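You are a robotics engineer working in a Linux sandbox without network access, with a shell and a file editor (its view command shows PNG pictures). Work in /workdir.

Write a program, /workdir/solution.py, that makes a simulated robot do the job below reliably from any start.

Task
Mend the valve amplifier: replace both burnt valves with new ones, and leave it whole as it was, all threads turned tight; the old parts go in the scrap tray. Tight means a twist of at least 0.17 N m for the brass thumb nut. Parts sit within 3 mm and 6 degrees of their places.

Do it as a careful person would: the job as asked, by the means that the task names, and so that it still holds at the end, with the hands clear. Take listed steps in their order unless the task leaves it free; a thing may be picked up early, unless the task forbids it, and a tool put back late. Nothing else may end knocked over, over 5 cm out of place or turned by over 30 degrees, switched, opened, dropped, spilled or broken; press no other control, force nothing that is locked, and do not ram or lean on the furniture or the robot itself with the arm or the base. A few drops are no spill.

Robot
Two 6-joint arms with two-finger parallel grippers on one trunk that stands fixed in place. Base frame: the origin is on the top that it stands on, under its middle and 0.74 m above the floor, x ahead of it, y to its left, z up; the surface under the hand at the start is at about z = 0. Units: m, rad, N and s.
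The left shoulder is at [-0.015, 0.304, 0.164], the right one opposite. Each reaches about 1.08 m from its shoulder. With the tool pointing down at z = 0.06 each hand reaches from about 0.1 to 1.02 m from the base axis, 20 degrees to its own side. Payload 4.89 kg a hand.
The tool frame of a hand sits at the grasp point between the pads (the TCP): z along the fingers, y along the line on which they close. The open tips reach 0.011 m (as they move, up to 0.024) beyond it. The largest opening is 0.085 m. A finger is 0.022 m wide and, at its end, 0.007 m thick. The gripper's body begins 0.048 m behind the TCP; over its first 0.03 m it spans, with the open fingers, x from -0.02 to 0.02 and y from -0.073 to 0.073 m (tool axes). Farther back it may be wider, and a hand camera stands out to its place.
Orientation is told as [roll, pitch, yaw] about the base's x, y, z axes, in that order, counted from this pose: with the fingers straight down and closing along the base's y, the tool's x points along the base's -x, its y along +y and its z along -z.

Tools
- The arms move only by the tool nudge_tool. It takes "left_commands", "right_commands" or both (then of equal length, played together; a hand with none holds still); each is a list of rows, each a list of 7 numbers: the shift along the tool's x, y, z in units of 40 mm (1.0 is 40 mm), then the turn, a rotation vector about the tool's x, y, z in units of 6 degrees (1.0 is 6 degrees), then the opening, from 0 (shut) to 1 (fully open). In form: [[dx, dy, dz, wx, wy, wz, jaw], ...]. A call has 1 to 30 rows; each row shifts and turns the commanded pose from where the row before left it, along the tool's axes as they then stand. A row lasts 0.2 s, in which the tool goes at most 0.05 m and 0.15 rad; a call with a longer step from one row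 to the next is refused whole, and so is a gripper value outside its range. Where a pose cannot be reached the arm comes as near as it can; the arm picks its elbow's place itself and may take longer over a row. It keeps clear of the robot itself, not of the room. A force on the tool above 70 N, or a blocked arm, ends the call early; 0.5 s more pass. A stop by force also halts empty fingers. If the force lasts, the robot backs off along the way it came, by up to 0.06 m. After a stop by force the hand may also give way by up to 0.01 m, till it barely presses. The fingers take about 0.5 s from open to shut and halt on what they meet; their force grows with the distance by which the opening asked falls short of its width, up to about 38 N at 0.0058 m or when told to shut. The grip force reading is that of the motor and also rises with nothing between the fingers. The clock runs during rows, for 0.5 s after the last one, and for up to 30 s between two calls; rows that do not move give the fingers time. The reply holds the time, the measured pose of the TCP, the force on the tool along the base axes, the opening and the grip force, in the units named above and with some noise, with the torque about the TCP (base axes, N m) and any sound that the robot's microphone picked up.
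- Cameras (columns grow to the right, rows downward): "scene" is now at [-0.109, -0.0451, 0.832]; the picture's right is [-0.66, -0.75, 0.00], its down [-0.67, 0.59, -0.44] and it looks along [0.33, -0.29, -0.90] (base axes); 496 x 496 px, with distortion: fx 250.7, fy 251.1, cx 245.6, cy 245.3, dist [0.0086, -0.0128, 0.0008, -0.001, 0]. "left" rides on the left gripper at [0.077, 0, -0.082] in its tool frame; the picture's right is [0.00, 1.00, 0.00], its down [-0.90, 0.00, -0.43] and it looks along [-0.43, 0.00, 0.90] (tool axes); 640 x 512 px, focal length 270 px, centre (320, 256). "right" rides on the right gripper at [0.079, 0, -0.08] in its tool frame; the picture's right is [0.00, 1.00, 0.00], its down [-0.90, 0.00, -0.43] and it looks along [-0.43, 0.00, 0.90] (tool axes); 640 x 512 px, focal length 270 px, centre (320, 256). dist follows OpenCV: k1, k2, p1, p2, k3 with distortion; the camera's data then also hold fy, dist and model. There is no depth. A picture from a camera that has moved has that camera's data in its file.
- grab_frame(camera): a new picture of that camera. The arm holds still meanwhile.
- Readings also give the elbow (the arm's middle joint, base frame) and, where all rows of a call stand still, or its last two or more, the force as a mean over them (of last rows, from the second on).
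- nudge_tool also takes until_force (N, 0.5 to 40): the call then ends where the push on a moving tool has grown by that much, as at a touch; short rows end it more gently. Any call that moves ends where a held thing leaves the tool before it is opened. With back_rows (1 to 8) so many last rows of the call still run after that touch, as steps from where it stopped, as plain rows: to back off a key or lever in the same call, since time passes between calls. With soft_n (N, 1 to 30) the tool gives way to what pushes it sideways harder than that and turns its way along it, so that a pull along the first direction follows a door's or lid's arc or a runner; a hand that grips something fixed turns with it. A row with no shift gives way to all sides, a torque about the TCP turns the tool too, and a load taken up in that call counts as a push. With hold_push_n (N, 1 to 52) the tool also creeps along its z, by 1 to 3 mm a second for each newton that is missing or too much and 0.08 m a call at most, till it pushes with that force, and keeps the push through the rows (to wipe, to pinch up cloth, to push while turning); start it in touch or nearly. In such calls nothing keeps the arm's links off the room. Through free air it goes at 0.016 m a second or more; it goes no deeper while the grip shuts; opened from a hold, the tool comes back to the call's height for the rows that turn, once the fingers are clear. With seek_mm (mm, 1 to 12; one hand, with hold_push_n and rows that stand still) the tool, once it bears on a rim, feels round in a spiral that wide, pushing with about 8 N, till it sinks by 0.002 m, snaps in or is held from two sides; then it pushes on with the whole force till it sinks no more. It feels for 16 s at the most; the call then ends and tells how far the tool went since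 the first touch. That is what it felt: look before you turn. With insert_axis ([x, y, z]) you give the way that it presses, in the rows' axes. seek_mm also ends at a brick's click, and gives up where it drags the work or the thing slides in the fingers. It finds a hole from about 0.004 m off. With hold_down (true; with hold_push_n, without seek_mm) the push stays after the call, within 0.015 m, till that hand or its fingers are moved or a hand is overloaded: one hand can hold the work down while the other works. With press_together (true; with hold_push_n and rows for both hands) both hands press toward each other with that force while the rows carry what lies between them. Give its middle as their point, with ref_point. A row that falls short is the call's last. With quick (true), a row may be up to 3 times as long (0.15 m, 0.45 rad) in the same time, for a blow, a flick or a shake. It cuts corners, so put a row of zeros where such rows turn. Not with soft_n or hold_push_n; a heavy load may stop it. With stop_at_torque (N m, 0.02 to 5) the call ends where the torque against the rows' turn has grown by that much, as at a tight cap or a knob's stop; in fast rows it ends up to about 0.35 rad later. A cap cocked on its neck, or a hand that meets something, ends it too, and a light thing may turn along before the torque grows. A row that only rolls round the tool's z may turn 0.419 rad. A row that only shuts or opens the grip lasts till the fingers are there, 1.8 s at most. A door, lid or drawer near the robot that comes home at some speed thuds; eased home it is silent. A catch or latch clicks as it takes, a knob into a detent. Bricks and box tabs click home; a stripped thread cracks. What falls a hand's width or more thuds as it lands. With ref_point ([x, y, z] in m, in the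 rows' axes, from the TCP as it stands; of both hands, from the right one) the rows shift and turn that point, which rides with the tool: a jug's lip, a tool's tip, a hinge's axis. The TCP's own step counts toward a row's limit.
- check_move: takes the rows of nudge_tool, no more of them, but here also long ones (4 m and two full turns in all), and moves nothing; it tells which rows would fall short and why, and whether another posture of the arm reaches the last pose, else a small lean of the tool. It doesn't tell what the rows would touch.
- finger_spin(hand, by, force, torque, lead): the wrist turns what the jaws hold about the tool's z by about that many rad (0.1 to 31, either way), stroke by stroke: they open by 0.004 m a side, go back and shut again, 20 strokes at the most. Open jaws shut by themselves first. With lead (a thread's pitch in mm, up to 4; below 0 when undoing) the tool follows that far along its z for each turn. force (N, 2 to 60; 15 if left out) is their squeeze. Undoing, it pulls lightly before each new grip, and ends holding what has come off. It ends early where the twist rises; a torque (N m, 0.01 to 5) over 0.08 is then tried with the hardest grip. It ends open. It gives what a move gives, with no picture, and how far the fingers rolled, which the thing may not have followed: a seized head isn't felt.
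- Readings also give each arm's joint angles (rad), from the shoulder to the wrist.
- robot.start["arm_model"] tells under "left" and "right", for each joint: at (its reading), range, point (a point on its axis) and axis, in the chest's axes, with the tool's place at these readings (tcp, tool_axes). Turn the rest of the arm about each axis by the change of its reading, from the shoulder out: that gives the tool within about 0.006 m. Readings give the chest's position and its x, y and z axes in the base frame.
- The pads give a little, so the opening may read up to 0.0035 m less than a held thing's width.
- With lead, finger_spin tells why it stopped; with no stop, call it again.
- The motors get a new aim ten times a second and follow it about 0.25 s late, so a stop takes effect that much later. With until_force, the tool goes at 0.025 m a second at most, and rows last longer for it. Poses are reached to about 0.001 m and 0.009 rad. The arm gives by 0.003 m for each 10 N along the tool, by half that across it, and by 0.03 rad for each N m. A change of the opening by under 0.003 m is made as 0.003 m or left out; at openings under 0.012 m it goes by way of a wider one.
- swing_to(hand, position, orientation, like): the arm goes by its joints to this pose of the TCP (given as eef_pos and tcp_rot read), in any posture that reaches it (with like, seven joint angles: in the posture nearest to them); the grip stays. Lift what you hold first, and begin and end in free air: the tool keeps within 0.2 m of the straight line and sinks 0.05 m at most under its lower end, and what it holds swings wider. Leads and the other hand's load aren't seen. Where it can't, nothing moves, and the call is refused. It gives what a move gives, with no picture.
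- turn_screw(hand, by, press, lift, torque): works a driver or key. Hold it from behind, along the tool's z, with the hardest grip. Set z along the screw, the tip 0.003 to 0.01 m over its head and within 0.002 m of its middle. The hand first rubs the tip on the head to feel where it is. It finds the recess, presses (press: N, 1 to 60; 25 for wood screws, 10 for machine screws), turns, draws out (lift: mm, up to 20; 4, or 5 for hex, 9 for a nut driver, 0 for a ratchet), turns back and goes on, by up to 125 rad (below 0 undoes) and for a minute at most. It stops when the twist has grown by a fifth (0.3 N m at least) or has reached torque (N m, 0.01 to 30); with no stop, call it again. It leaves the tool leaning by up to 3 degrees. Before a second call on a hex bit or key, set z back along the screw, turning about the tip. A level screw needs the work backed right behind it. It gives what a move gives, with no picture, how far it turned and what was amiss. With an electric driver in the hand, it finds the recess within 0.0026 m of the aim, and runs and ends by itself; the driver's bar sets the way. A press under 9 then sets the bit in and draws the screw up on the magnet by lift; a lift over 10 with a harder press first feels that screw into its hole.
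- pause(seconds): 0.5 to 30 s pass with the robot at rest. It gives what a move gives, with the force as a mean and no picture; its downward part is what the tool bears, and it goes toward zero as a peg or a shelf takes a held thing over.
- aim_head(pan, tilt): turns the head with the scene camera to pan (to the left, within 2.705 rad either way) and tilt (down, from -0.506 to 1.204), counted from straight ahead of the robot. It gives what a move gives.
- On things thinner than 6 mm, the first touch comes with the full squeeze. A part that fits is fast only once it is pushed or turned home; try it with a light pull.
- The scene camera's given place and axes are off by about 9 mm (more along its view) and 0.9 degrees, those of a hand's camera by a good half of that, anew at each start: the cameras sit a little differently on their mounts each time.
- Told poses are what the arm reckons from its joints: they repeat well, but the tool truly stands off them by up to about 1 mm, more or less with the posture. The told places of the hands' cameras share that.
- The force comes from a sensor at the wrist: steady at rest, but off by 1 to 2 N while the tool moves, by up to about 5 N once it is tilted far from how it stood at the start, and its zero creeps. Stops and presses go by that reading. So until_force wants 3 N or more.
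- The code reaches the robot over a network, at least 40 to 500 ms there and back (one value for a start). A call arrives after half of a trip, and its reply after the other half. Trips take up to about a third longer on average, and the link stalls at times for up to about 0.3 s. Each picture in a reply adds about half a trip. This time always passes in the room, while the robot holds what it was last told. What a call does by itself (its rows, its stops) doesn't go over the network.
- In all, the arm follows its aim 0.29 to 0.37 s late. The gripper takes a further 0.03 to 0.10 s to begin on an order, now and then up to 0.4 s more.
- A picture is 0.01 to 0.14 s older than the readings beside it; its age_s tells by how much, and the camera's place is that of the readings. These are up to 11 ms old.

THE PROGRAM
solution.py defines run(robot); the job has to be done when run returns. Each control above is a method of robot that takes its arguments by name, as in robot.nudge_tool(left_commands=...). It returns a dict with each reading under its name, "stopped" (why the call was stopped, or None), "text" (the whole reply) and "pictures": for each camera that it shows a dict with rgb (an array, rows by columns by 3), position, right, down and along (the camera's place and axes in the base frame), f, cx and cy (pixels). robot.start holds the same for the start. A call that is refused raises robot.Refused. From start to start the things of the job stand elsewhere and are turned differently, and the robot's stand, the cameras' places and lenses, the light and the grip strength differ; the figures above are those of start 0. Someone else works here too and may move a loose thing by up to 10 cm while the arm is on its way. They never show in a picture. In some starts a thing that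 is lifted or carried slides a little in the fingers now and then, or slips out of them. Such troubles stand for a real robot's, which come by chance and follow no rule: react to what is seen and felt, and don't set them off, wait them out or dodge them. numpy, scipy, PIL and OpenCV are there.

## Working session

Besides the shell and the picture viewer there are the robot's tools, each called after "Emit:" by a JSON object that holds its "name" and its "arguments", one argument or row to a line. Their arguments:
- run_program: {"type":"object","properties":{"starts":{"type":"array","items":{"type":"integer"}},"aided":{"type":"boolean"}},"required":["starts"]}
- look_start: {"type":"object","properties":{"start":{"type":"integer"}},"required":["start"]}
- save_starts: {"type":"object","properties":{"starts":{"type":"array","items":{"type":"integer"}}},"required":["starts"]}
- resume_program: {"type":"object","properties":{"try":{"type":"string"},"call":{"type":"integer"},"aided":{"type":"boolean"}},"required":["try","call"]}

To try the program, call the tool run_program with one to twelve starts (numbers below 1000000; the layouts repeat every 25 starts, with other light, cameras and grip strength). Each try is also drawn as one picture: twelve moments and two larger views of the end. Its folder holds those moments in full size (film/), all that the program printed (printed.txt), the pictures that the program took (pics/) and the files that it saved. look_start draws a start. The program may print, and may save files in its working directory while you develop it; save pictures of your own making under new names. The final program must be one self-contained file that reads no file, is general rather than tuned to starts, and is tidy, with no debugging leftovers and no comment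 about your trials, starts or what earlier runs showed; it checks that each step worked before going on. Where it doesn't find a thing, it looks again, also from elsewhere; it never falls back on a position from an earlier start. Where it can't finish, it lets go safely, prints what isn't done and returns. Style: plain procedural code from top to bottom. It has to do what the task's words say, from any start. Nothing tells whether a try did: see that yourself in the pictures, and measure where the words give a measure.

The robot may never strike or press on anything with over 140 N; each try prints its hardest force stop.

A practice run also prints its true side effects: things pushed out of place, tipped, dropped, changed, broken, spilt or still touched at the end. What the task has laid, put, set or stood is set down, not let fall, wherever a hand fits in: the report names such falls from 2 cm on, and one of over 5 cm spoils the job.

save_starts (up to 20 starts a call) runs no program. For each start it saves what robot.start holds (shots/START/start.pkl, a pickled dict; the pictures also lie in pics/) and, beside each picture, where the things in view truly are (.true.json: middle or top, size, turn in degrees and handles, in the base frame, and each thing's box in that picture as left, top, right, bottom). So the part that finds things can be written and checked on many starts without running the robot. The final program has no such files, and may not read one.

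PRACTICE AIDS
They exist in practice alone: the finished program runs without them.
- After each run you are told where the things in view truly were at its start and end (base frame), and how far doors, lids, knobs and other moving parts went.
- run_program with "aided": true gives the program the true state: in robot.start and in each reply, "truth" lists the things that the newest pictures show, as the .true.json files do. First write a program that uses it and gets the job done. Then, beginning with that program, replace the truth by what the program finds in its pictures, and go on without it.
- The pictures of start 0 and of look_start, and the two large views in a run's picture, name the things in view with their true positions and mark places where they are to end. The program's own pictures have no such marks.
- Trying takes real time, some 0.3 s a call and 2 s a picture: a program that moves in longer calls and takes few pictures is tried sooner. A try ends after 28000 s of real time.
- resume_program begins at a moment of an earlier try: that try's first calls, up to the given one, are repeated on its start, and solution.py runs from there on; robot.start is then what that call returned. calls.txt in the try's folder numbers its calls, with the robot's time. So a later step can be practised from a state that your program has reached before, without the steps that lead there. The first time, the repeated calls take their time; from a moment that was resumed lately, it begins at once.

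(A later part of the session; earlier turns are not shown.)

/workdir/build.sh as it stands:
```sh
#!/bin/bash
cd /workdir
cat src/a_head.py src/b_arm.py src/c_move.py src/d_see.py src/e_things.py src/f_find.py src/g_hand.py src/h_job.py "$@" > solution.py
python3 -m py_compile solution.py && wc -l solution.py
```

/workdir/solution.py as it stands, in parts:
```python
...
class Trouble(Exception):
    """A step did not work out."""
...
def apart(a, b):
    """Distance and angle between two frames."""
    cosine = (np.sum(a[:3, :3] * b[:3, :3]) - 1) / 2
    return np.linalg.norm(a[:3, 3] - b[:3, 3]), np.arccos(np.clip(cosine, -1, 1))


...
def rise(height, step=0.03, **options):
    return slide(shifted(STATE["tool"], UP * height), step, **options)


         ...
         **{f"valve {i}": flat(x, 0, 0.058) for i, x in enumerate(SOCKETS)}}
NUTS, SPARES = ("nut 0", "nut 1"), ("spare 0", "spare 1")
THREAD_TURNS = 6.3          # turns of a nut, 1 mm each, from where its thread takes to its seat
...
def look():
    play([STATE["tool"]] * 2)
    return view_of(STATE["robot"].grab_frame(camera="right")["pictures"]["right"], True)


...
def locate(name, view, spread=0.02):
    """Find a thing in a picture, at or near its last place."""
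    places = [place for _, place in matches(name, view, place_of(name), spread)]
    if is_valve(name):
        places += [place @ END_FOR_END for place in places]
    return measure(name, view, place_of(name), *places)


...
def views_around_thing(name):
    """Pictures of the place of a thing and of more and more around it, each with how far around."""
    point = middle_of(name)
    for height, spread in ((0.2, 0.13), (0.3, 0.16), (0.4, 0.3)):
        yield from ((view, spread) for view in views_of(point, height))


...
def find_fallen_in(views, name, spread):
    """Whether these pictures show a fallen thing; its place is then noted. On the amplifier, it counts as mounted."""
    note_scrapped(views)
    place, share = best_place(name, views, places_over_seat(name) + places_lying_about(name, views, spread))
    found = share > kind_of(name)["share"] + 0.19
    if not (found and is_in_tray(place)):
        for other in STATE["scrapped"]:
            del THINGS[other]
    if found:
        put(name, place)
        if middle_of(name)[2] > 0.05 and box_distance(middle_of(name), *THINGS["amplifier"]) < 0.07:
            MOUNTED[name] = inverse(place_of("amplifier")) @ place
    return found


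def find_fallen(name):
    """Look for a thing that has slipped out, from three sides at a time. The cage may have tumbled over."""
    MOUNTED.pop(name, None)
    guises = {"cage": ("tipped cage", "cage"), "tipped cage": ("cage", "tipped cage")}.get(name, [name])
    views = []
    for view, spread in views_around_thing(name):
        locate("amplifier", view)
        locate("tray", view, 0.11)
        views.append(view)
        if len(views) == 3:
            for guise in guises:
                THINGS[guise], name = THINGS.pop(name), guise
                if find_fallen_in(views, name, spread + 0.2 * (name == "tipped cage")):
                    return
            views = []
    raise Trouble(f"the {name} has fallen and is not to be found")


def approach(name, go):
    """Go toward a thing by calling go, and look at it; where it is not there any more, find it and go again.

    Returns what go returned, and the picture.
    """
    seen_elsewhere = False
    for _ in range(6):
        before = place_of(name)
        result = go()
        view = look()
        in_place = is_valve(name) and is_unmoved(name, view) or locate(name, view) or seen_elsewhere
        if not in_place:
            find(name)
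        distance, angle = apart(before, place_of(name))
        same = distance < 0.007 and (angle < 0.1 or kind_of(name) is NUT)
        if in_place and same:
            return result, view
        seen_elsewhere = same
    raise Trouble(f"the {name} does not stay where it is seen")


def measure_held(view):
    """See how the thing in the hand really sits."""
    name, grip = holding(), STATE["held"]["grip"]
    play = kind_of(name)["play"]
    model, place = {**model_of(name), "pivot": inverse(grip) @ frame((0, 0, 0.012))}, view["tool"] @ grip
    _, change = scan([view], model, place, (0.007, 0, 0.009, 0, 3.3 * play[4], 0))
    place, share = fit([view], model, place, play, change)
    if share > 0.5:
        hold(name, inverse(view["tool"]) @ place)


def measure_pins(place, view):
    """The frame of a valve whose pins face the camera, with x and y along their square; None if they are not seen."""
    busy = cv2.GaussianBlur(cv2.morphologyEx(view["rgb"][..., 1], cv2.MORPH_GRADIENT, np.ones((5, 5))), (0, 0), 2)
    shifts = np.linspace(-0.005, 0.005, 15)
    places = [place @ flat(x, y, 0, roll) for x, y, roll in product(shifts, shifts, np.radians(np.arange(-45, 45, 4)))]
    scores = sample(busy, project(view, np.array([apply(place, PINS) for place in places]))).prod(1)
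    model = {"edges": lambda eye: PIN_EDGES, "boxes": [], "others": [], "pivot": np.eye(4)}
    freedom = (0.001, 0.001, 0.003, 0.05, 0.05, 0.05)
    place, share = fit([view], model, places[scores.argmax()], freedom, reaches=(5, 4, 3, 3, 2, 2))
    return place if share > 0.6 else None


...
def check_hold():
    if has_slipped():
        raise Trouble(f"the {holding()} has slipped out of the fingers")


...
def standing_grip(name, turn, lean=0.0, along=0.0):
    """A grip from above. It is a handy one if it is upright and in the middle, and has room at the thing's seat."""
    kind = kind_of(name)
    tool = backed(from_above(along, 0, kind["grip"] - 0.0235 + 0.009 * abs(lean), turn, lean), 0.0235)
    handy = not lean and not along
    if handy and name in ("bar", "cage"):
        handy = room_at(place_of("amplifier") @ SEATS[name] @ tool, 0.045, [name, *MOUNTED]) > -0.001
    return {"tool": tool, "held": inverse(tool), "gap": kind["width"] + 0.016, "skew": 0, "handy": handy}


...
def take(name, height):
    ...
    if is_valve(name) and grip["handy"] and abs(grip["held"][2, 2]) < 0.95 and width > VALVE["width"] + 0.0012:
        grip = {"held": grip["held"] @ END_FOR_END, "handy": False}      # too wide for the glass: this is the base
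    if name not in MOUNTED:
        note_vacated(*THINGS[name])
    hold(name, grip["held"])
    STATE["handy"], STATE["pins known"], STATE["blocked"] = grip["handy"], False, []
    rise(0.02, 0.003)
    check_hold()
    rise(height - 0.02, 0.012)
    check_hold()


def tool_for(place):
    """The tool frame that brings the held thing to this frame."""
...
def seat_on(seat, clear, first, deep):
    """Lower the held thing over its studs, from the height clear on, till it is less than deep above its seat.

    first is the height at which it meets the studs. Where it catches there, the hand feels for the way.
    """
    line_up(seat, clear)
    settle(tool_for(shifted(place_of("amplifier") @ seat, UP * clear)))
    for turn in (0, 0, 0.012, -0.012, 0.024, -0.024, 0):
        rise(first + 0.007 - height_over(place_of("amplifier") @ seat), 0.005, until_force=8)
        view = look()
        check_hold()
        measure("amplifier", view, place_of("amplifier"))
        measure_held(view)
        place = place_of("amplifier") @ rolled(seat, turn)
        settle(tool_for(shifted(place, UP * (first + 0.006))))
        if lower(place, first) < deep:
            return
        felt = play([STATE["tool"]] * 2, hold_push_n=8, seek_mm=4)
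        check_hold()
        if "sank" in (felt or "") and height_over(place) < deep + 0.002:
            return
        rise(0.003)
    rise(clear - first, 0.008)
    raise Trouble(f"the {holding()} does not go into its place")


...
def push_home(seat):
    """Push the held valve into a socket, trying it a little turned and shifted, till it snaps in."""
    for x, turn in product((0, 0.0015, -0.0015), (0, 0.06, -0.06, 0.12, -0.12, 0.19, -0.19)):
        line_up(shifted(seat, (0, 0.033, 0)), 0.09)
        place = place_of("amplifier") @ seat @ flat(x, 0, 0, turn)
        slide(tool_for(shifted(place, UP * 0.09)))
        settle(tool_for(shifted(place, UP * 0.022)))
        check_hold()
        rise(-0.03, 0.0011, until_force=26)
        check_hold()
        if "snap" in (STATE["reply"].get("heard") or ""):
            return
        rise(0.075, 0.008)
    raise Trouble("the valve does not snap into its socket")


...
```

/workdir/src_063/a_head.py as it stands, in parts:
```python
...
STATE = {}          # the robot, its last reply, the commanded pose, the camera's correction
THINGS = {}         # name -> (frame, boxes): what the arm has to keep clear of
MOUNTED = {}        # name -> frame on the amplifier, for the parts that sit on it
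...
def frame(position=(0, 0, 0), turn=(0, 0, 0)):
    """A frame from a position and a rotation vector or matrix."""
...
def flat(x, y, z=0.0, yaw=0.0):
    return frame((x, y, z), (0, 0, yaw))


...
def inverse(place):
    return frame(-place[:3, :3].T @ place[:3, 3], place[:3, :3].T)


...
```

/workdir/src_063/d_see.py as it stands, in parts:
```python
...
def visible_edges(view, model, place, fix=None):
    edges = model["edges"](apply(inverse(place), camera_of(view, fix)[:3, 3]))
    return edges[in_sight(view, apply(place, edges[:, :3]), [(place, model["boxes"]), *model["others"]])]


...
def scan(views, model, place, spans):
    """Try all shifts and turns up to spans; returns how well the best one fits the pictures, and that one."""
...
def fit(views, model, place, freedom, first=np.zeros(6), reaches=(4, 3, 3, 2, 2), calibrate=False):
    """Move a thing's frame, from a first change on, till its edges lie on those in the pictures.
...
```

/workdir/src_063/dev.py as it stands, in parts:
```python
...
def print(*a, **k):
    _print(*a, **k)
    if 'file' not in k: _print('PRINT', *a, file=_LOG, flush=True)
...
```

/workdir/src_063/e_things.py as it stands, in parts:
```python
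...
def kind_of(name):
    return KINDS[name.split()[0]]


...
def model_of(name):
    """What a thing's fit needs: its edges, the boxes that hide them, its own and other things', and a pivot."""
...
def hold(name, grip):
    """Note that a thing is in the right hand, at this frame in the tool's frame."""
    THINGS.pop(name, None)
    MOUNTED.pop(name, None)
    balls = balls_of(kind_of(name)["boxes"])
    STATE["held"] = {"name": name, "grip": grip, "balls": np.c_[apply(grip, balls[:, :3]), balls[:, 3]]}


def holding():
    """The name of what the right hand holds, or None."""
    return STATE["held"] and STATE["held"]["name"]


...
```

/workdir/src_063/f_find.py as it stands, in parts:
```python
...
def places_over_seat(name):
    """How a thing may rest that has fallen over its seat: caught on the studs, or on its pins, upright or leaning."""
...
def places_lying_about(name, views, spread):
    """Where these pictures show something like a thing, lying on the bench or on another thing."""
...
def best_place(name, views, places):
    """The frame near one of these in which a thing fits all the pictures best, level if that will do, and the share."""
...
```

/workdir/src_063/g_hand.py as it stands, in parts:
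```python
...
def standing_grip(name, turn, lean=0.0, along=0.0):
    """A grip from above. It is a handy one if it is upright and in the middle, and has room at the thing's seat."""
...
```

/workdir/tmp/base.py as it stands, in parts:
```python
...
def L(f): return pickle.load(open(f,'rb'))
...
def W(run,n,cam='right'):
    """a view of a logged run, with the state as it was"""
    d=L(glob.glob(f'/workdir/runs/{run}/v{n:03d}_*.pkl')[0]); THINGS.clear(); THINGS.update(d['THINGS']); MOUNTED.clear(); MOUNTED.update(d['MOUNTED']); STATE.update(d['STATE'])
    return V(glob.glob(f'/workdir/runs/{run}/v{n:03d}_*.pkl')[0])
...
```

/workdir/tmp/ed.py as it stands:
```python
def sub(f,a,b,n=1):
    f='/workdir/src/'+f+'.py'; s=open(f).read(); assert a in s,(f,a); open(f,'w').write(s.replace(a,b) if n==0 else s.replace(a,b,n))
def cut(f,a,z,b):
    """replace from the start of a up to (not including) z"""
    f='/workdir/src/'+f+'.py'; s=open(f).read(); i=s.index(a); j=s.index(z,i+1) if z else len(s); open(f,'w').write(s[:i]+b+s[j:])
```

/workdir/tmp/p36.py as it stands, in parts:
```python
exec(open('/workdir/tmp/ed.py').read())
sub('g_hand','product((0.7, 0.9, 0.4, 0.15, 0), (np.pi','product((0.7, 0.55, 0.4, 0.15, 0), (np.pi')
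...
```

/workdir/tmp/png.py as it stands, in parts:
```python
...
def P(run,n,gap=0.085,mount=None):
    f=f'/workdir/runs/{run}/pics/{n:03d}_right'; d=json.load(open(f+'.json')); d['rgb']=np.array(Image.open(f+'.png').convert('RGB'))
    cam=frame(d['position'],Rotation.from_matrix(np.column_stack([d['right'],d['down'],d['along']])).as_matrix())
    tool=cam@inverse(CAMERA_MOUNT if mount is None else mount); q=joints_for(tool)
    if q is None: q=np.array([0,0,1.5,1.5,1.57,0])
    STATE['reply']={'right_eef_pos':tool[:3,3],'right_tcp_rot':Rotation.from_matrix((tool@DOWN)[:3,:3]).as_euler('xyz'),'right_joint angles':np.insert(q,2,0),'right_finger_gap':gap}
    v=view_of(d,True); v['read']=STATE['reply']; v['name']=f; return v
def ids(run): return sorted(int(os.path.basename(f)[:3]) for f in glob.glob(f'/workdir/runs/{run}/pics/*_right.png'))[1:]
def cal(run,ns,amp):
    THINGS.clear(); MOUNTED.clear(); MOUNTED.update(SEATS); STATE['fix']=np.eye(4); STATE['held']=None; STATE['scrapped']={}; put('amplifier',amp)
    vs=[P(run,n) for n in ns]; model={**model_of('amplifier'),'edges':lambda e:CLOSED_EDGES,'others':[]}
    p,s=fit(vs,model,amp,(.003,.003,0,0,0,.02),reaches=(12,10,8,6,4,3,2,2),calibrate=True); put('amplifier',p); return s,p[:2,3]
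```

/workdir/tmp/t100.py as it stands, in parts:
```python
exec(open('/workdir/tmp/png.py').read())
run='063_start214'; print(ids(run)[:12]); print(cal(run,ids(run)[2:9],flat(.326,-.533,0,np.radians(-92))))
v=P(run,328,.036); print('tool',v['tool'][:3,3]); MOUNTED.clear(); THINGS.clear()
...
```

View /workdir/tmp/a.png

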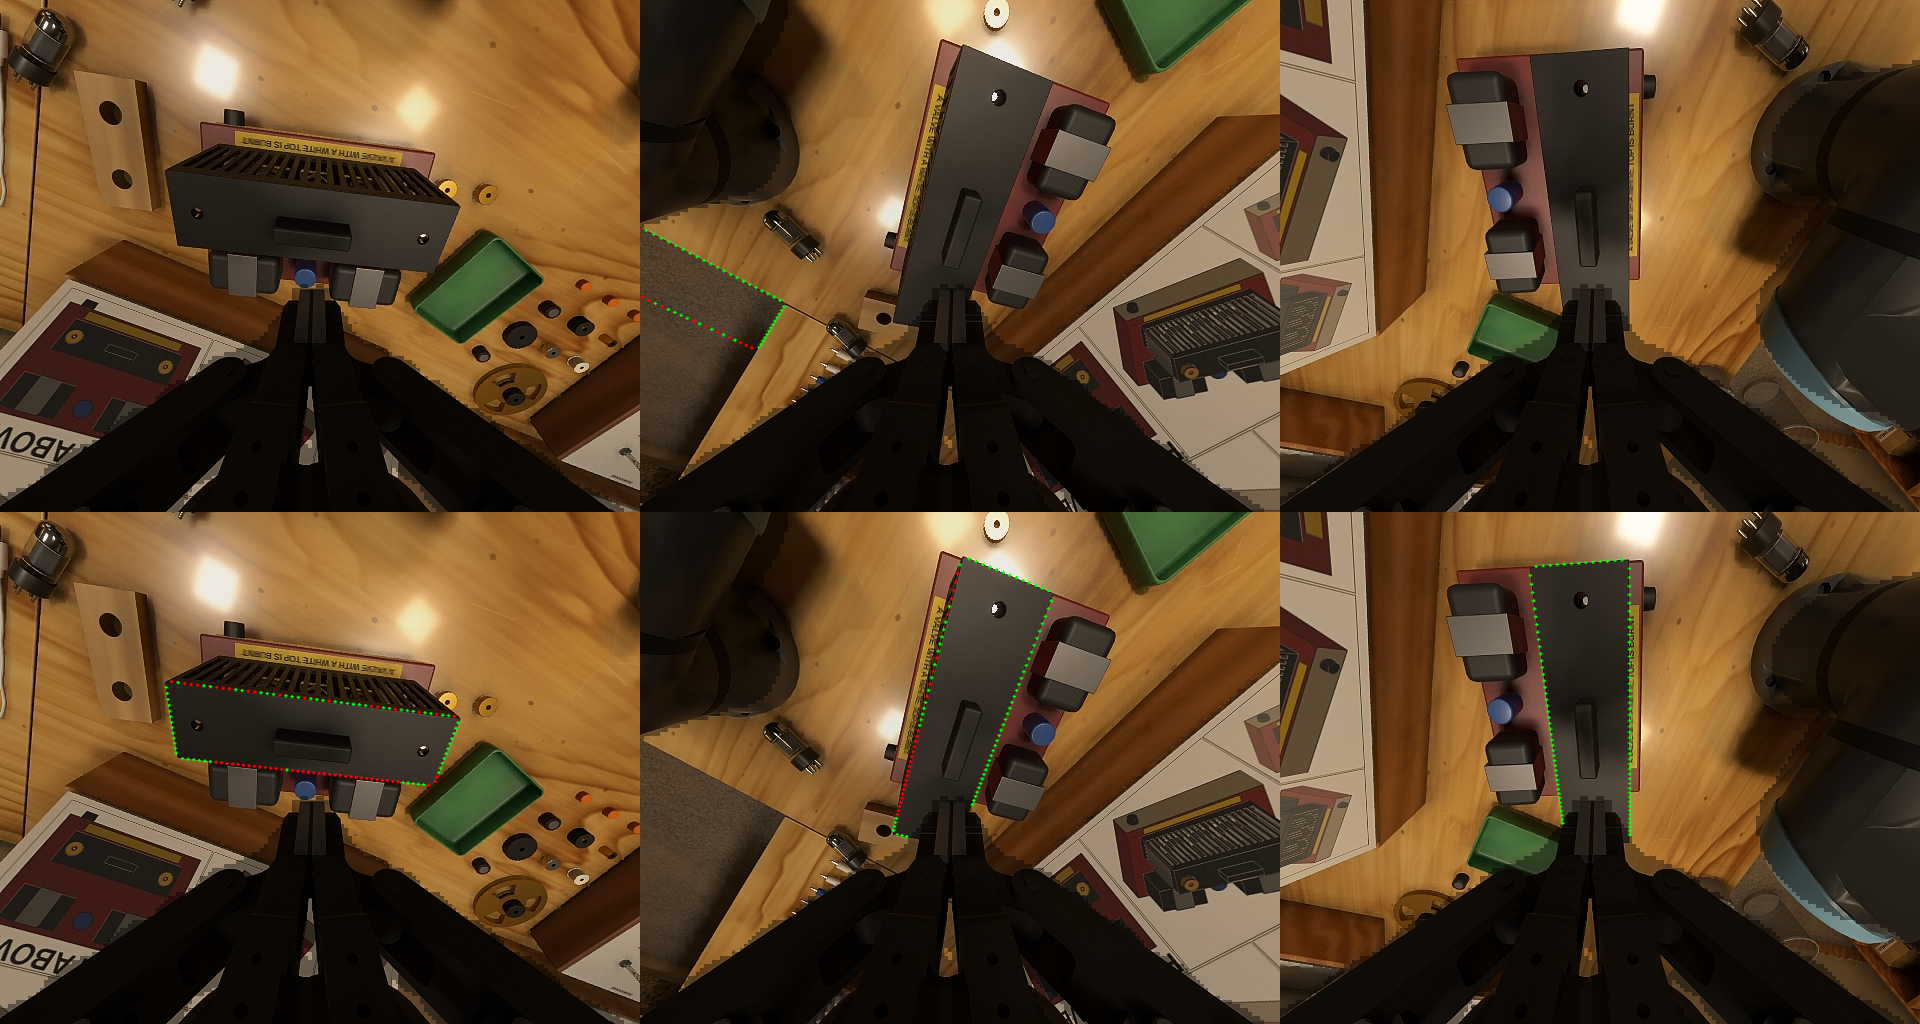

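```bash
cd /workdir && cat > tmp/t101.py <<'E'
exec(open('/workdir/tmp/base.py').read())
import re
for log in sorted(glob.glob('runs/0[3-6]*/log.txt')):
    run=log.split('/')[1]; lines=open(log).read().split('\n')
    ns=[int(l.split('PICTURE v')[1]) for l in lines if 'PICTURE' in l and 'find_fallen' in l]
    groups=[]; 
    for n in ns:
        if groups and len(groups[-1])<3 and groups[-1][-1]==n-1: groups[-1].append(n)
        else: groups.append([n])
    for g in groups:
        if len(g)<3 or not glob.glob(f'runs/{run}/v{g[0]:03d}_*.pkl'): continue
        d=L(glob.glob(f'runs/{run}/v{g[2]:03d}_*.pkl')[0])
        if 'cage' not in (d['STATE'].get('fallen') or '') and not ('draw_free' in d['where'] and 'tipped cage' in d['THINGS']): continue
        vs=[W(run,n) for n in g]; STATE.setdefault('scrapped',{})
        tr=[t for v in vs for t in (v['truth'] or []) if t['name']=='valve cage']
        last=THINGS.pop('cage',None) or THINGS.pop('tipped cage'); MOUNTED.pop('cage',None); out=[]
        for name in ('cage','tipped cage'):
            THINGS[name]=last
            ps=places_over_seat(name)+places_lying_about(name,vs,.13+.2*(name=='tipped cage'))
            p,s=best_place(name,vs,ps); m=model_of(name)
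            out.append(f"{name} {s:.2f} {p[:3,3].round(3)} {[round(len(visible_edges(v,m,p))/len(m['edges'](0)),2) for v in vs]}"); del THINGS[name]
        print(run,g[0],tr and (tr[0]['centre'],tr[0]['tilt']),*out,sep=' | ',flush=True)
E
timeout 500 python tmp/t101.py
```

```text
051_start44 | 29 | ([0.309, 0.088, 0.027], 90) | cage 0.24 [ 0.27  -0.136  0.105] [0.79, 0.73, 0.46] | tipped cage 0.69 [0.272 0.076 0.022] [0.78, 0.33, 0.52]
051_start44 | 32 | ([0.309, 0.088, 0.027], 90) | cage 0.36 [ 0.27  -0.335  0.095] [0.18, 0.72, 1.0] | tipped cage 0.98 [0.31 0.1  0.  ] [0.0, 0.85, 0.76]
051_start44 | 35 | ([0.309, 0.088, 0.027], 90) | cage 0.29 [ 0.34  -0.094  0.105] [1.0, 1.0, 0.49] | tipped cage 0.97 [0.31 0.1  0.  ] [0.6, 0.76, 0.0]
051_start44 | 38 | ([0.309, 0.088, 0.027], 90) | cage 0.28 [ 0.315 -0.259  0.142] [0.97, 1.0, 0.95] | tipped cage 0.98 [0.31 0.1  0.  ] [0.85, 0.85, 0.69]
051_start44 | 41 | ([0.309, 0.088, 0.027], 90) | cage 0.29 [ 0.394 -0.228  0.105] [1.0, 1.0, 1.0] | tipped cage 0.95 [0.311 0.1   0.   ] [0.85, 0.0, 0.85]
051_start44 | 44 | ([0.309, 0.088, 0.027], 90) | cage 0.25 [ 0.135 -0.342  0.   ] [0.0, 0.83, 0.97] | tipped cage 0.65 [0.272 0.076 0.022] [0.75, 0.33, 0.51]
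051_start44 | 47 | ([0.309, 0.088, 0.027], 90) | cage 0.37 [ 0.273 -0.339  0.095] [0.16, 0.73, 1.0] | tipped cage 0.99 [0.31 0.1  0.  ] [0.0, 0.85, 0.78]
051_start44 | 50 | ([0.309, 0.088, 0.027], 90) | cage 0.32 [ 0.341 -0.095  0.105] [1.0, 1.0, 0.5] | tipped cage 0.62 [0.31  0.083 0.   ] [0.64, 0.78, 0.0]
051_start44 | 53 | ([0.309, 0.088, 0.027], 90) | cage 0.32 [ 0.342 -0.252  0.105] [1.0, 1.0, 0.86] | tipped cage 0.97 [0.31 0.1  0.  ] [0.85, 0.85, 0.69]
051_start44 | 56 | ([0.309, 0.088, 0.027], 90) | cage 0.30 [ 0.333 -0.271  0.105] [1.0, 1.0, 1.0] | tipped cage 0.95 [0.311 0.1   0.   ] [0.85, 0.0, 0.85]
051_start44 | 59 | ([0.309, 0.088, 0.027], 90) | cage 0.29 [ 0.316 -0.211  0.159] [0.43, 0.47, 0.74] | tipped cage 0.64 [0.272 0.076 0.022] [0.73, 0.33, 0.52]
051_start44 | 62 | ([0.309, 0.088, 0.027], 90) | cage 0.37 [ 0.27  -0.335  0.095] [0.17, 0.72, 1.0] | tipped cage 0.98 [0.31 0.1  0.  ] [0.0, 0.85, 0.78]
051_start44 | 65 | ([0.309, 0.088, 0.027], 90) | cage 0.27 [ 0.34  -0.093  0.105] [1.0, 1.0, 0.49] | tipped cage 0.98 [0.31  0.099 0.   ] [0.6, 0.76, 0.0]
051_start44 | 68 | ([0.309, 0.088, 0.027], 90) | cage 0.32 [ 0.279 -0.315  0.159] [0.97, 1.0, 1.0] | tipped cage 0.98 [0.31  0.099 0.   ] [0.85, 0.85, 0.7]
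051_start44 | 71 | ([0.309, 0.088, 0.027], 90) | cage 0.32 [ 0.391 -0.23   0.105] [1.0, 1.0, 1.0] | tipped cage 0.95 [0.311 0.1   0.   ] [0.85, 0.0, 0.85]
051_start44 | 74 | ([0.309, 0.088, 0.027], 90) | cage 0.27 [ 0.38  -0.125  0.022] [0.29, 1.0, 1.0] | tipped cage 0.65 [0.272 0.076 0.022] [0.82, 0.18, 0.27]
051_start44 | 77 | ([0.309, 0.088, 0.027], 90) | cage 0.30 [ 0.363 -0.256  0.105] [0.97, 1.0, 0.89] | tipped cage 0.91 [0.31  0.099 0.   ] [0.0, 0.76, 0.53]
051_start44 | 80 | ([0.309, 0.088, 0.027], 90) | cage 0.29 [ 0.343 -0.095  0.105] [1.0, 1.0, 0.5] | tipped cage 0.98 [0.31 0.1  0.  ] [0.6, 0.76, 0.0]
051_start44 | 83 | ([0.309, 0.088, 0.027], 90) | cage 0.33 [ 0.119 -0.357  0.   ] [0.56, 0.47, 0.6] | tipped cage 0.98 [0.31 0.1  0.  ] [0.85, 0.85, 0.69]
051_start44 | 86 | ([0.309, 0.088, 0.027], 90) | cage 0.54 [ 0.339 -0.295  0.055] [1.0, 1.0, 1.0] | tipped cage 0.96 [0.311 0.1   0.   ] [0.85, 0.0, 0.85]
051_start44 | 89 | ([0.309, 0.088, 0.027], 90) | cage 0.25 [ 0.285 -0.103  0.022] [0.86, 0.82, 0.72] | tipped cage 0.68 [0.312 0.033 0.022] [0.36, 0.25, 0.4]
051_start44 | 92 | ([0.309, 0.088, 0.027], 90) | cage 0.34 [ 0.271 -0.337  0.095] [0.17, 0.72, 1.0] | tipped cage 0.98 [0.31 0.1  0.  ] [0.0, 0.85, 0.76]
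051_start44 | 95 | ([0.309, 0.088, 0.027], 90) | cage 0.29 [ 0.345 -0.101  0.105] [1.0, 1.0, 0.52] | tipped cage 0.98 [0.31  0.099 0.   ] [0.6, 0.76, 0.0]
051_start44 | 98 | ([0.309, 0.088, 0.027], 90) | cage 0.34 [ 0.345 -0.256  0.105] [1.0, 1.0, 0.86] | tipped cage 0.97 [0.31 0.1  0.  ] [0.85, 0.85, 0.68]
051_start44 | 101 | ([0.309, 0.088, 0.027], 90) | cage 0.29 [ 0.331 -0.252  0.105] [1.0, 1.0, 1.0] | tipped cage 0.97 [0.311 0.1   0.   ] [0.85, 0.0, 0.85]
051_start44 | 104 | ([0.309, 0.088, 0.027], 90) | cage 0.29 [ 0.301 -0.233  0.159] [0.53, 0.56, 0.57] | tipped cage 0.67 [0.312 0.033 0.022] [0.35, 0.25, 0.4]
051_start44 | 107 | ([0.309, 0.088, 0.027], 90) | cage 0.28 [ 0.147 -0.308  0.   ] [0.69, 0.45, 0.59] | tipped cage 0.98 [0.31 0.1  0.  ] [0.0, 0.85, 0.76]
051_start44 | 110 | ([0.309, 0.088, 0.027], 90) | cage 0.30 [ 0.136 -0.351  0.022] [0.75, 0.85, 0.47] | tipped cage 0.96 [0.31 0.1  0.  ] [0.6, 0.75, 0.0]
051_start44 | 113 | ([0.309, 0.088, 0.027], 90) | cage 0.33 [ 0.367 -0.26   0.142] [1.0, 1.0, 0.83] | tipped cage 0.96 [0.31 0.1  0.  ] [0.85, 0.85, 0.69]
051_start44 | 116 | ([0.309, 0.088, 0.027], 90) | cage 0.31 [ 0.391 -0.23   0.105] [1.0, 1.0, 1.0] | tipped cage 0.96 [0.311 0.1   0.   ] [0.85, 0.0, 0.85]
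052_start44 | 2 | ([0.256, 0.023, 0.034], 101) | cage 0.32 [ 0.269 -0.242  0.159] [0.94, 0.57, 0.46] | tipped cage 0.68 [ 0.262 -0.014  0.022] [0.69, 0.31, 0.31]
052_start44 | 5 | ([0.256, 0.023, 0.034], 101) | cage 0.37 [ 0.27  -0.334  0.095] [0.2, 0.71, 1.0] | tipped cage 0.80 [0.257 0.    0.02 ] [0.14, 0.78, 0.78]
052_start44 | 8 | ([0.256, 0.023, 0.034], 101) | cage 0.29 [ 0.324 -0.112  0.105] [1.0, 0.93, 0.62] | tipped cage 0.72 [0.247 0.029 0.004] [0.56, 0.63, 0.34]
052_start44 | 11 | ([0.256, 0.023, 0.034], 101) | cage 0.39 [ 0.366 -0.263  0.142] [1.0, 1.0, 0.82] | tipped cage 0.89 [0.249 0.038 0.008] [0.85, 0.85, 0.69]
052_start44 | 14 | ([0.256, 0.023, 0.034], 101) | cage 0.26 [ 0.134 -0.34   0.   ] [0.9, 0.78, 0.88] | tipped cage 0.92 [0.252 0.034 0.013] [0.76, 0.5, 0.85]
052_start44 | 17 | ([0.256, 0.023, 0.034], 101) | cage 0.32 [ 0.27  -0.241  0.159] [0.93, 0.57, 0.47] | tipped cage 0.65 [ 0.262 -0.015  0.022] [0.68, 0.31, 0.31]
052_start44 | 20 | ([0.256, 0.023, 0.034], 101) | cage 0.40 [ 0.269 -0.333  0.095] [0.21, 0.71, 1.0] | tipped cage 0.65 [0.208 0.022 0.004] [0.14, 0.85, 0.8]
052_start44 | 23 | ([0.256, 0.023, 0.034], 101) | cage 0.25 [ 0.378 -0.242  0.142] [0.86, 1.0, 1.0] | tipped cage 0.63 [0.276 0.055 0.004] [0.54, 0.71, 0.1]
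052_start44 | 26 | ([0.256, 0.023, 0.034], 101) | cage 0.56 [ 0.326 -0.276  0.055] [1.0, 1.0, 1.0] | tipped cage 0.91 [0.25  0.036 0.01 ] [0.85, 0.85, 0.69]
057_start44 | 1 | ([0.227, -0.077, 0.027], 90) | cage 0.38 [ 0.23  -0.099  0.004] [1.0, 1.0, 1.0] | tipped cage 0.98 [ 0.219 -0.081 -0.001] [0.85, 0.85, 0.85]
060_start204 | 13 | ([0.403, -0.032, 0.027], 90) | cage 0.26 [ 0.397 -0.047  0.   ] [1.0, 1.0, 1.0] | tipped cage 0.97 [ 0.393 -0.03   0.   ] [0.81, 0.8, 0.85]
```

```bash
cd /workdir && cat > tmp/t102.py <<'E'
exec(open('/workdir/tmp/png.py').read())
def wide(view):
    name, grip = holding(), STATE["held"]["grip"]
    play = kind_of(name)["play"]; out=[]
    for along in np.arange(-7,8)*0.012:
        if abs(along)>kind_of(name)['boxes'][-1][1,0]: continue
        g=grip@flat(along,0)
        model, place = {**model_of(name), "pivot": inverse(g) @ frame((0, 0, 0.012))}, view["tool"] @ g
        sc, change = scan([view], model, place, (0.007, 0, 0.004, 0, 0, 0))
        p, share = fit([view], model, place, play, change)
        out.append((share,sc,(inverse(view['tool']@grip)@p)[0,3]))
    return out
def rep(tag,o):
    z=o[len(o)//2]; b=max((x for x in o if abs(x[2]-z[2])>.006),default=(0,0,0))
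    print(tag,f'here share {z[0]:.2f} sc {z[1]:.2f} dx {z[2]*1e3:.0f} | best other {b[0]:.2f} sc {b[1]:.2f} dx {b[2]*1e3:.0f}',flush=True)
run='063_start214'; print(cal(run,ids(run)[2:9],flat(.326,-.533,0,np.radians(-92))))
for n in ('cage','nut 0','nut 1'): MOUNTED.pop(n); THINGS.pop(n)
hold('bar',inverse(standing_grip('bar',0)['tool']))
for n in (154,337,341,353,375,404,546): rep(n,wide(P(run,n,.02)))
v=P('064_start214',335,.02); rep('lift',wide(v))
for log in sorted(glob.glob('runs/058*/log.txt')+glob.glob('runs/051*/log.txt')):
    run=log.split('/')[1]
    for f in sorted(glob.glob(f'runs/{run}/v*.pkl')):
        d=L(f); h=d['STATE'].get('held')
        if h and h['name'] in ('bar','cage'):
            v=W(run,int(os.path.basename(f)[1:4])); rep(f"{run} {f[-13:-10]} {h['name']} {d['where'][-22:]}",wide(v))
E
timeout 550 python tmp/t102.py
```

```text
(np.float64(0.9015151515151515), array([ 0.3263, -0.5333]))Traceback (most recent call last):
  File "/workdir/tmp/t102.py", line 18, in <module>
    hold('bar',inverse(standing_grip('bar',0)['tool']))
                       ~~~~~~~~~~~~~^^^^^^^^^
  File "<string>", line 34, in standing_grip
  File "<string>", line 135, in room_at
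  File "<string>", line 160, in clearance
  File "<string>", line 144, in room_distance
  File "<string>", line 295, in bench_distance
KeyError: 'clutter'
```

```bash
cd /workdir && sed -i "s/hold('bar',inverse(standing_grip('bar',0)\['tool'\]))/hold('bar',inverse(from_above(0,0,.026)))/" tmp/t102.py && timeout 550 python tmp/t102.py
```

```text
(np.float64(0.9015151515151515), array([ 0.3263, -0.5333]))
154 here share 0.95 sc 0.75 dx -1 | best other 0.69 sc 0.53 dx -31
337 here share 0.60 sc 0.49 dx -2 | best other 0.69 sc 0.56 dx 14
341 here share 0.46 sc 0.42 dx 5 | best other 0.62 sc 0.54 dx 53
353 here share 0.47 sc 0.42 dx -0 | best other 0.65 sc 0.56 dx 52
375 here share 0.48 sc 0.42 dx 5 | best other 0.59 sc 0.51 dx 50
404 here share 0.48 sc 0.43 dx -2 | best other 0.53 sc 0.47 dx 12
546 here share 0.41 sc 0.34 dx 0 | best other 0.55 sc 0.50 dx 21
lift here share 0.46 sc 0.35 dx 2 | best other 0.69 sc 0.55 dx 53
051_start40 028 cage et_aside/set_down/look here share 0.92 sc 0.79 dx -1 | best other 0.78 sc 0.72 dx -13
051_start40 030 bar et_aside/set_down/look here share 0.96 sc 0.78 dx -1 | best other 0.83 sc 0.65 dx 6
051_start40 049 bar /line_up/approach/look here share 0.99 sc 0.83 dx 0 | best other 0.67 sc 0.54 dx 36
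051_start40 050 bar refit/seat_on/look here share 0.98 sc 0.90 dx -0 | best other 0.70 sc 0.55 dx 49
051_start40 052 cage /line_up/approach/look here share 0.93 sc 0.80 dx 0 | best other 0.80 sc 0.73 dx 15
051_start40 053 cage refit/seat_on/look here share 0.87 sc 0.71 dx 0 | best other 0.74 sc 0.61 dx 15
051_start41 023 cage et_aside/set_down/look here share 0.97 sc 0.79 dx 0 | best other 0.76 sc 0.68 dx 31
051_start41 025 bar et_aside/set_down/look here share 0.87 sc 0.73 dx -0 | best other 0.71 sc 0.52 dx -38
051_start41 046 bar /line_up/approach/look here share 0.80 sc 0.60 dx -2 | best other 0.71 sc 0.55 dx 6
051_start41 047 bar refit/seat_on/look here share 0.87 sc 0.71 dx 0 | best other 0.72 sc 0.66 dx 7
051_start41 049 cage /line_up/approach/look here share 0.92 sc 0.73 dx -0 | best other 0.74 sc 0.59 dx -22
051_start41 050 cage refit/seat_on/look here share 0.96 sc 0.87 dx 0 | best other 0.72 sc 0.60 dx -14
051_start43 026 cage et_aside/set_down/look here share 0.97 sc 0.87 dx -1 | best other 0.79 sc 0.66 dx 12
051_start43 028 bar et_aside/set_down/look here share 0.96 sc 0.78 dx -1 | best other 0.66 sc 0.59 dx 6
051_start43 062 bar /line_up/approach/look here share 0.96 sc 0.75 dx 1 | best other 0.82 sc 0.68 dx 7
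051_start43 063 bar refit/seat_on/look here share 0.99 sc 0.79 dx -0 | best other 0.68 sc 0.57 dx -33
051_start43 065 cage /line_up/approach/look here share 0.86 sc 0.74 dx -0 | best other 0.74 sc 0.65 dx 24
051_start43 066 cage refit/seat_on/look here share 1.00 sc 0.95 dx -0 | best other 0.71 sc 0.84 dx 15
051_start46 030 cage et_aside/set_down/look here share 0.97 sc 0.88 dx 1 | best other 0.82 sc 0.72 dx 22
051_start46 032 bar et_aside/set_down/look here share 0.91 sc 0.82 dx -0 | best other 0.69 sc 0.56 dx 6
051_start46 058 bar /line_up/approach/look here share 0.96 sc 0.80 dx 0 | best other 0.81 sc 0.72 dx 7
051_start46 059 bar refit/seat_on/look here share 0.97 sc 0.86 dx 0 | best other 0.62 sc 0.60 dx -36
051_start46 061 cage /line_up/approach/look here share 0.77 sc 0.67 dx -1 | best other 0.60 sc 0.53 dx 12
051_start46 062 cage refit/seat_on/look here share 0.97 sc 0.92 dx 0 | best other 0.83 sc 0.78 dx -21
051_start46 063 cage refit/seat_on/look here share 0.95 sc 0.68 dx 2 | best other 0.83 sc 0.58 dx -21
058_start76 020 cage et_aside/set_down/look here share 0.93 sc 0.87 dx -0 | best other 0.80 sc 0.73 dx -12
058_start76 022 bar et_aside/set_down/look here share 0.97 sc 0.70 dx -0 | best other 0.74 sc 0.53 dx -6
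058_start76 044 bar /line_up/approach/look here share 0.99 sc 0.77 dx 0 | best other 0.84 sc 0.74 dx 6
058_start76 045 bar refit/seat_on/look here share 0.98 sc 0.76 dx 0 | best other 0.82 sc 0.72 dx 7
058_start76 047 cage /line_up/approach/look here share 0.87 sc 0.70 dx -1 | best other 0.72 sc 0.66 dx 14
058_start76 048 cage refit/seat_on/look here share 1.00 sc 0.93 dx -0 | best other 0.87 sc 0.80 dx -22
058_start81 020 cage et_aside/set_down/look here share 0.92 sc 0.87 dx 0 | best other 0.78 sc 0.82 dx 25
058_start81 022 bar et_aside/set_down/look here share 0.93 sc 0.68 dx 0 | best other 0.58 sc 0.42 dx 58
058_start81 043 bar /line_up/approach/look here share 0.78 sc 0.69 dx 2 | best other 0.78 sc 0.68 dx -7
058_start81 044 bar refit/seat_on/look here share 0.97 sc 0.72 dx -0 | best other 0.83 sc 0.68 dx -7
058_start81 046 cage /line_up/approach/look here share 0.88 sc 0.62 dx 0 | best other 0.68 sc 0.45 dx -14
058_start81 047 cage refit/seat_on/look here share 0.92 sc 0.73 dx -1 | best other 0.73 sc 0.54 dx -13
058_start81 048 cage refit/seat_on/look here share 0.99 sc 0.91 dx -2 | best other 0.80 sc 0.78 dx -25
058_start83 028 cage et_aside/set_down/look here share 0.97 sc 0.90 dx -1 | best other 0.74 sc 0.71 dx -12
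058_start83 030 bar et_aside/set_down/look here share 0.97 sc 0.77 dx -1 | best other 0.84 sc 0.66 dx -8
058_start83 049 bar /line_up/approach/look here share 0.85 sc 0.70 dx 2 | best other 0.80 sc 0.67 dx -6
058_start83 050 bar refit/seat_on/look here share 0.96 sc 0.73 dx -2 | best other 0.72 sc 0.62 dx 6
058_start83 052 cage /line_up/approach/look here share 0.92 sc 0.67 dx -0 | best other 0.67 sc 0.47 dx -15
058_start83 053 cage refit/seat_on/look here share 0.99 sc 0.85 dx 1 | best other 0.73 sc 0.71 dx 15
058_start94 030 cage et_aside/set_down/look here share 1.00 sc 0.99 dx -0 | best other 0.73 sc 0.84 dx -16
058_start94 032 bar et_aside/set_down/look here share 0.93 sc 0.77 dx -1 | best other 0.70 sc 0.52 dx 18
058_start94 051 bar /line_up/approach/look here share 0.98 sc 0.90 dx 1 | best other 0.77 sc 0.76 dx 8
058_start94 052 bar refit/seat_on/look here share 0.96 sc 0.90 dx -0 | best other 0.79 sc 0.78 dx -7
058_start94 054 cage /line_up/approach/look here share 0.93 sc 0.83 dx -0 | best other 0.72 sc 0.64 dx -16
058_start94 055 cage refit/seat_on/look here share 0.99 sc 0.69 dx -0 | best other 0.77 sc 0.54 dx -14
058_start95 030 cage et_aside/set_down/look here share 0.99 sc 0.82 dx 0 | best other 0.80 sc 0.74 dx -24
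058_start95 032 bar et_aside/set_down/look here share 0.96 sc 0.77 dx -0 | best other 0.62 sc 0.47 dx -47
058_start95 053 bar /line_up/approach/look here share 0.90 sc 0.81 dx 0 | best other 0.61 sc 0.59 dx 58
058_start95 054 bar refit/seat_on/look here share 0.92 sc 0.78 dx -0 | best other 0.78 sc 0.65 dx -7
058_start95 056 cage /line_up/approach/look here share 0.90 sc 0.71 dx 1 | best other 0.74 sc 0.53 dx 25
058_start95 057 cage refit/seat_on/look here share 1.00 sc 0.95 dx -0 | best other 0.85 sc 0.81 dx 23
```

```bash
cd /workdir && cat > tmp/p37.py <<'E'
exec(open('/workdir/tmp/ed.py').read())
sub('f_find','''    found = share > kind_of(name)["share"] + 0.19
''','''    found = share > kind_of(name)["share"] + 0.19
    if name == "tipped cage":       # from one side alone, the floor at a corner of the bench looks like it
        found &= sum(len(visible_edges(view, model_of(name), place)) > 48 for view in views) > 1
''')
cut('f_find','def find_fallen(name):','def approach(','''def find_fallen(name):
    """Look for a thing that has slipped out, from three sides at a time. The cage may have tumbled over."""
    MOUNTED.pop(name, None)
    views = []
    for view, spread in views_around_thing(name):
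        locate("amplifier", view)
        locate("tray", view, 0.11)
        views.append(view)
        if len(views) == 3:
            last = THINGS.pop(name)
            for guise in ("cage", "tipped cage") if name.endswith("cage") else (name,):
                THINGS[guise] = last
                if find_fallen_in(views, guise, spread + 0.2 * (guise == "tipped cage")):
                    return
                del THINGS[guise]
            THINGS[name], views = last, []
    raise Trouble(f"the {name} has fallen and is not to be found")


''')
sub('f_find','''    seen_elsewhere = False
''','''    seen_elsewhere, spread = False, 0.08 if name in LONG_PARTS else 0.02
''')
sub('f_find','or locate(name, view) or seen_elsewhere','or locate(name, view, spread) or seen_elsewhere')
cut('f_find','def measure_held(view):','def measure_pins(','''def fit_held(view, grip, spans):
    """The held thing's frame in the tool's, within spans of this one, and the share of its edges that fit."""
    name = holding()
    model, place = {**model_of(name), "pivot": inverse(grip) @ frame((0, 0, 0.012))}, view["tool"] @ grip
    place, share = fit([view], model, place, kind_of(name)["play"], scan([view], model, place, spans)[1])
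    return inverse(view["tool"]) @ place, share


def measure_held(view):
    """See how the thing in the hand really sits."""
    spans = (0.007, 0, 0.009, 0, 3.3 * kind_of(holding())["play"][4], 0)
    grip, share = fit_held(view, STATE["held"]["grip"], spans)
    if share > 0.5:
        hold(holding(), grip)


def measure_long_part(view):
    """See where the jaws have caught a long part, which may have been moved lengthwise as they came."""
    grip, end = STATE["held"]["grip"], kind_of(holding())["boxes"][-1][1, 0]
    fits = {along: fit_held(view, grip @ flat(along, 0), (0.007, 0, 0.004, 0, 0, 0))
            for along in np.arange(-7, 8) * 0.012 if abs(along) < end}
    along = max(fits, key=lambda along: fits[along][1] + 0.08 * (along == 0))
    if apart(grip, fits[along][0])[0] > 0.008:
        hold(holding(), fits[along][0])
        STATE["handy"] = False


''')
sub('e_things','''NUTS, SPARES = ("nut 0", "nut 1"), ("spare 0", "spare 1")''','''NUTS, SPARES, LONG_PARTS = ("nut 0", "nut 1"), ("spare 0", "spare 1"), ("bar", "cage")''')
sub('g_hand','''if handy and name in ("bar", "cage"):''','''if handy and name in LONG_PARTS:''')
sub('g_hand','''    rise(height - 0.02, 0.012)
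    check_hold()
''','''    rise(height - 0.02, 0.012)
    check_hold()
    if name in LONG_PARTS:
        measure_long_part(look())
''')
sub('g_hand','''    first is the height at which it meets the studs. Where it catches there, the hand feels for the way.
''','''    first is the height at which it meets the studs. Where it catches there, the hand feels for the way;
    if that does not help, the thing has to be taken anew.
''')
sub('g_hand','''    rise(clear - first, 0.008)
''','''    rise(clear - first, 0.008)
    STATE["handy"] = False
''')
sub('h_job','''    raise Trouble("the valve does not snap into its socket")''','''    STATE["pins known"] = False
    raise Trouble("the valve does not snap into its socket")''')
E
python tmp/p37.py && ./build.sh && diff final_063.py solution.py | head -150; grep -n "def measure_held" -A0 solution.py
```

```text
2282 solution.py
944c944
< NUTS, SPARES = ("nut 0", "nut 1"), ("spare 0", "spare 1")
---
> NUTS, SPARES, LONG_PARTS = ("nut 0", "nut 1"), ("spare 0", "spare 1"), ("bar", "cage")
1173a1174,1175
>     if name == "tipped cage":       # from one side alone, the floor at a corner of the bench looks like it
>         found &= sum(len(visible_edges(view, model_of(name), place)) > 48 for view in views) > 1
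1187d1188
<     guises = {"cage": ("tipped cage", "cage"), "tipped cage": ("cage", "tipped cage")}.get(name, [name])
1194,1196c1195,1198
<             for guise in guises:
<                 THINGS[guise], name = THINGS.pop(name), guise
<                 if find_fallen_in(views, name, spread + 0.2 * (name == "tipped cage")):
---
>             last = THINGS.pop(name)
>             for guise in ("cage", "tipped cage") if name.endswith("cage") else (name,):
>                 THINGS[guise] = last
>                 if find_fallen_in(views, guise, spread + 0.2 * (guise == "tipped cage")):
1198c1200,1201
<             views = []
---
>                 del THINGS[guise]
>             THINGS[name], views = last, []
1207c1210
<     seen_elsewhere = False
---
>     seen_elsewhere, spread = False, 0.08 if name in LONG_PARTS else 0.02
1212c1215
<         in_place = is_valve(name) and is_unmoved(name, view) or locate(name, view) or seen_elsewhere
---
>         in_place = is_valve(name) and is_unmoved(name, view) or locate(name, view, spread) or seen_elsewhere
1222a1226,1233
> def fit_held(view, grip, spans):
>     """The held thing's frame in the tool's, within spans of this one, and the share of its edges that fit."""
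>     name = holding()
>     model, place = {**model_of(name), "pivot": inverse(grip) @ frame((0, 0, 0.012))}, view["tool"] @ grip
>     place, share = fit([view], model, place, kind_of(name)["play"], scan([view], model, place, spans)[1])
>     return inverse(view["tool"]) @ place, share
> 
> 
1225,1229c1236,1237
<     name, grip = holding(), STATE["held"]["grip"]
<     play = kind_of(name)["play"]
<     model, place = {**model_of(name), "pivot": inverse(grip) @ frame((0, 0, 0.012))}, view["tool"] @ grip
<     _, change = scan([view], model, place, (0.007, 0, 0.009, 0, 3.3 * play[4], 0))
<     place, share = fit([view], model, place, play, change)
---
>     spans = (0.007, 0, 0.009, 0, 3.3 * kind_of(holding())["play"][4], 0)
>     grip, share = fit_held(view, STATE["held"]["grip"], spans)
1231c1239,1250
<         hold(name, inverse(view["tool"]) @ place)
---
>         hold(holding(), grip)
> 
> 
> def measure_long_part(view):
>     """See where the jaws have caught a long part, which may have been moved lengthwise as they came."""
>     grip, end = STATE["held"]["grip"], kind_of(holding())["boxes"][-1][1, 0]
>     fits = {along: fit_held(view, grip @ flat(along, 0), (0.007, 0, 0.004, 0, 0, 0))
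>             for along in np.arange(-7, 8) * 0.012 if abs(along) < end}
>     along = max(fits, key=lambda along: fits[along][1] + 0.08 * (along == 0))
>     if apart(grip, fits[along][0])[0] > 0.008:
>         hold(holding(), fits[along][0])
>         STATE["handy"] = False
1375c1394
<     if handy and name in ("bar", "cage"):
---
>     if handy and name in LONG_PARTS:
1563a1583,1584
>     if name in LONG_PARTS:
>         measure_long_part(look())
1667c1688,1689
<     first is the height at which it meets the studs. Where it catches there, the hand feels for the way.
---
>     first is the height at which it meets the studs. Where it catches there, the hand feels for the way;
>     if that does not help, the thing has to be taken anew.
1686a1709
>     STATE["handy"] = False
2119a2143
>     STATE["pins known"] = False
1234:def measure_held(view):
```

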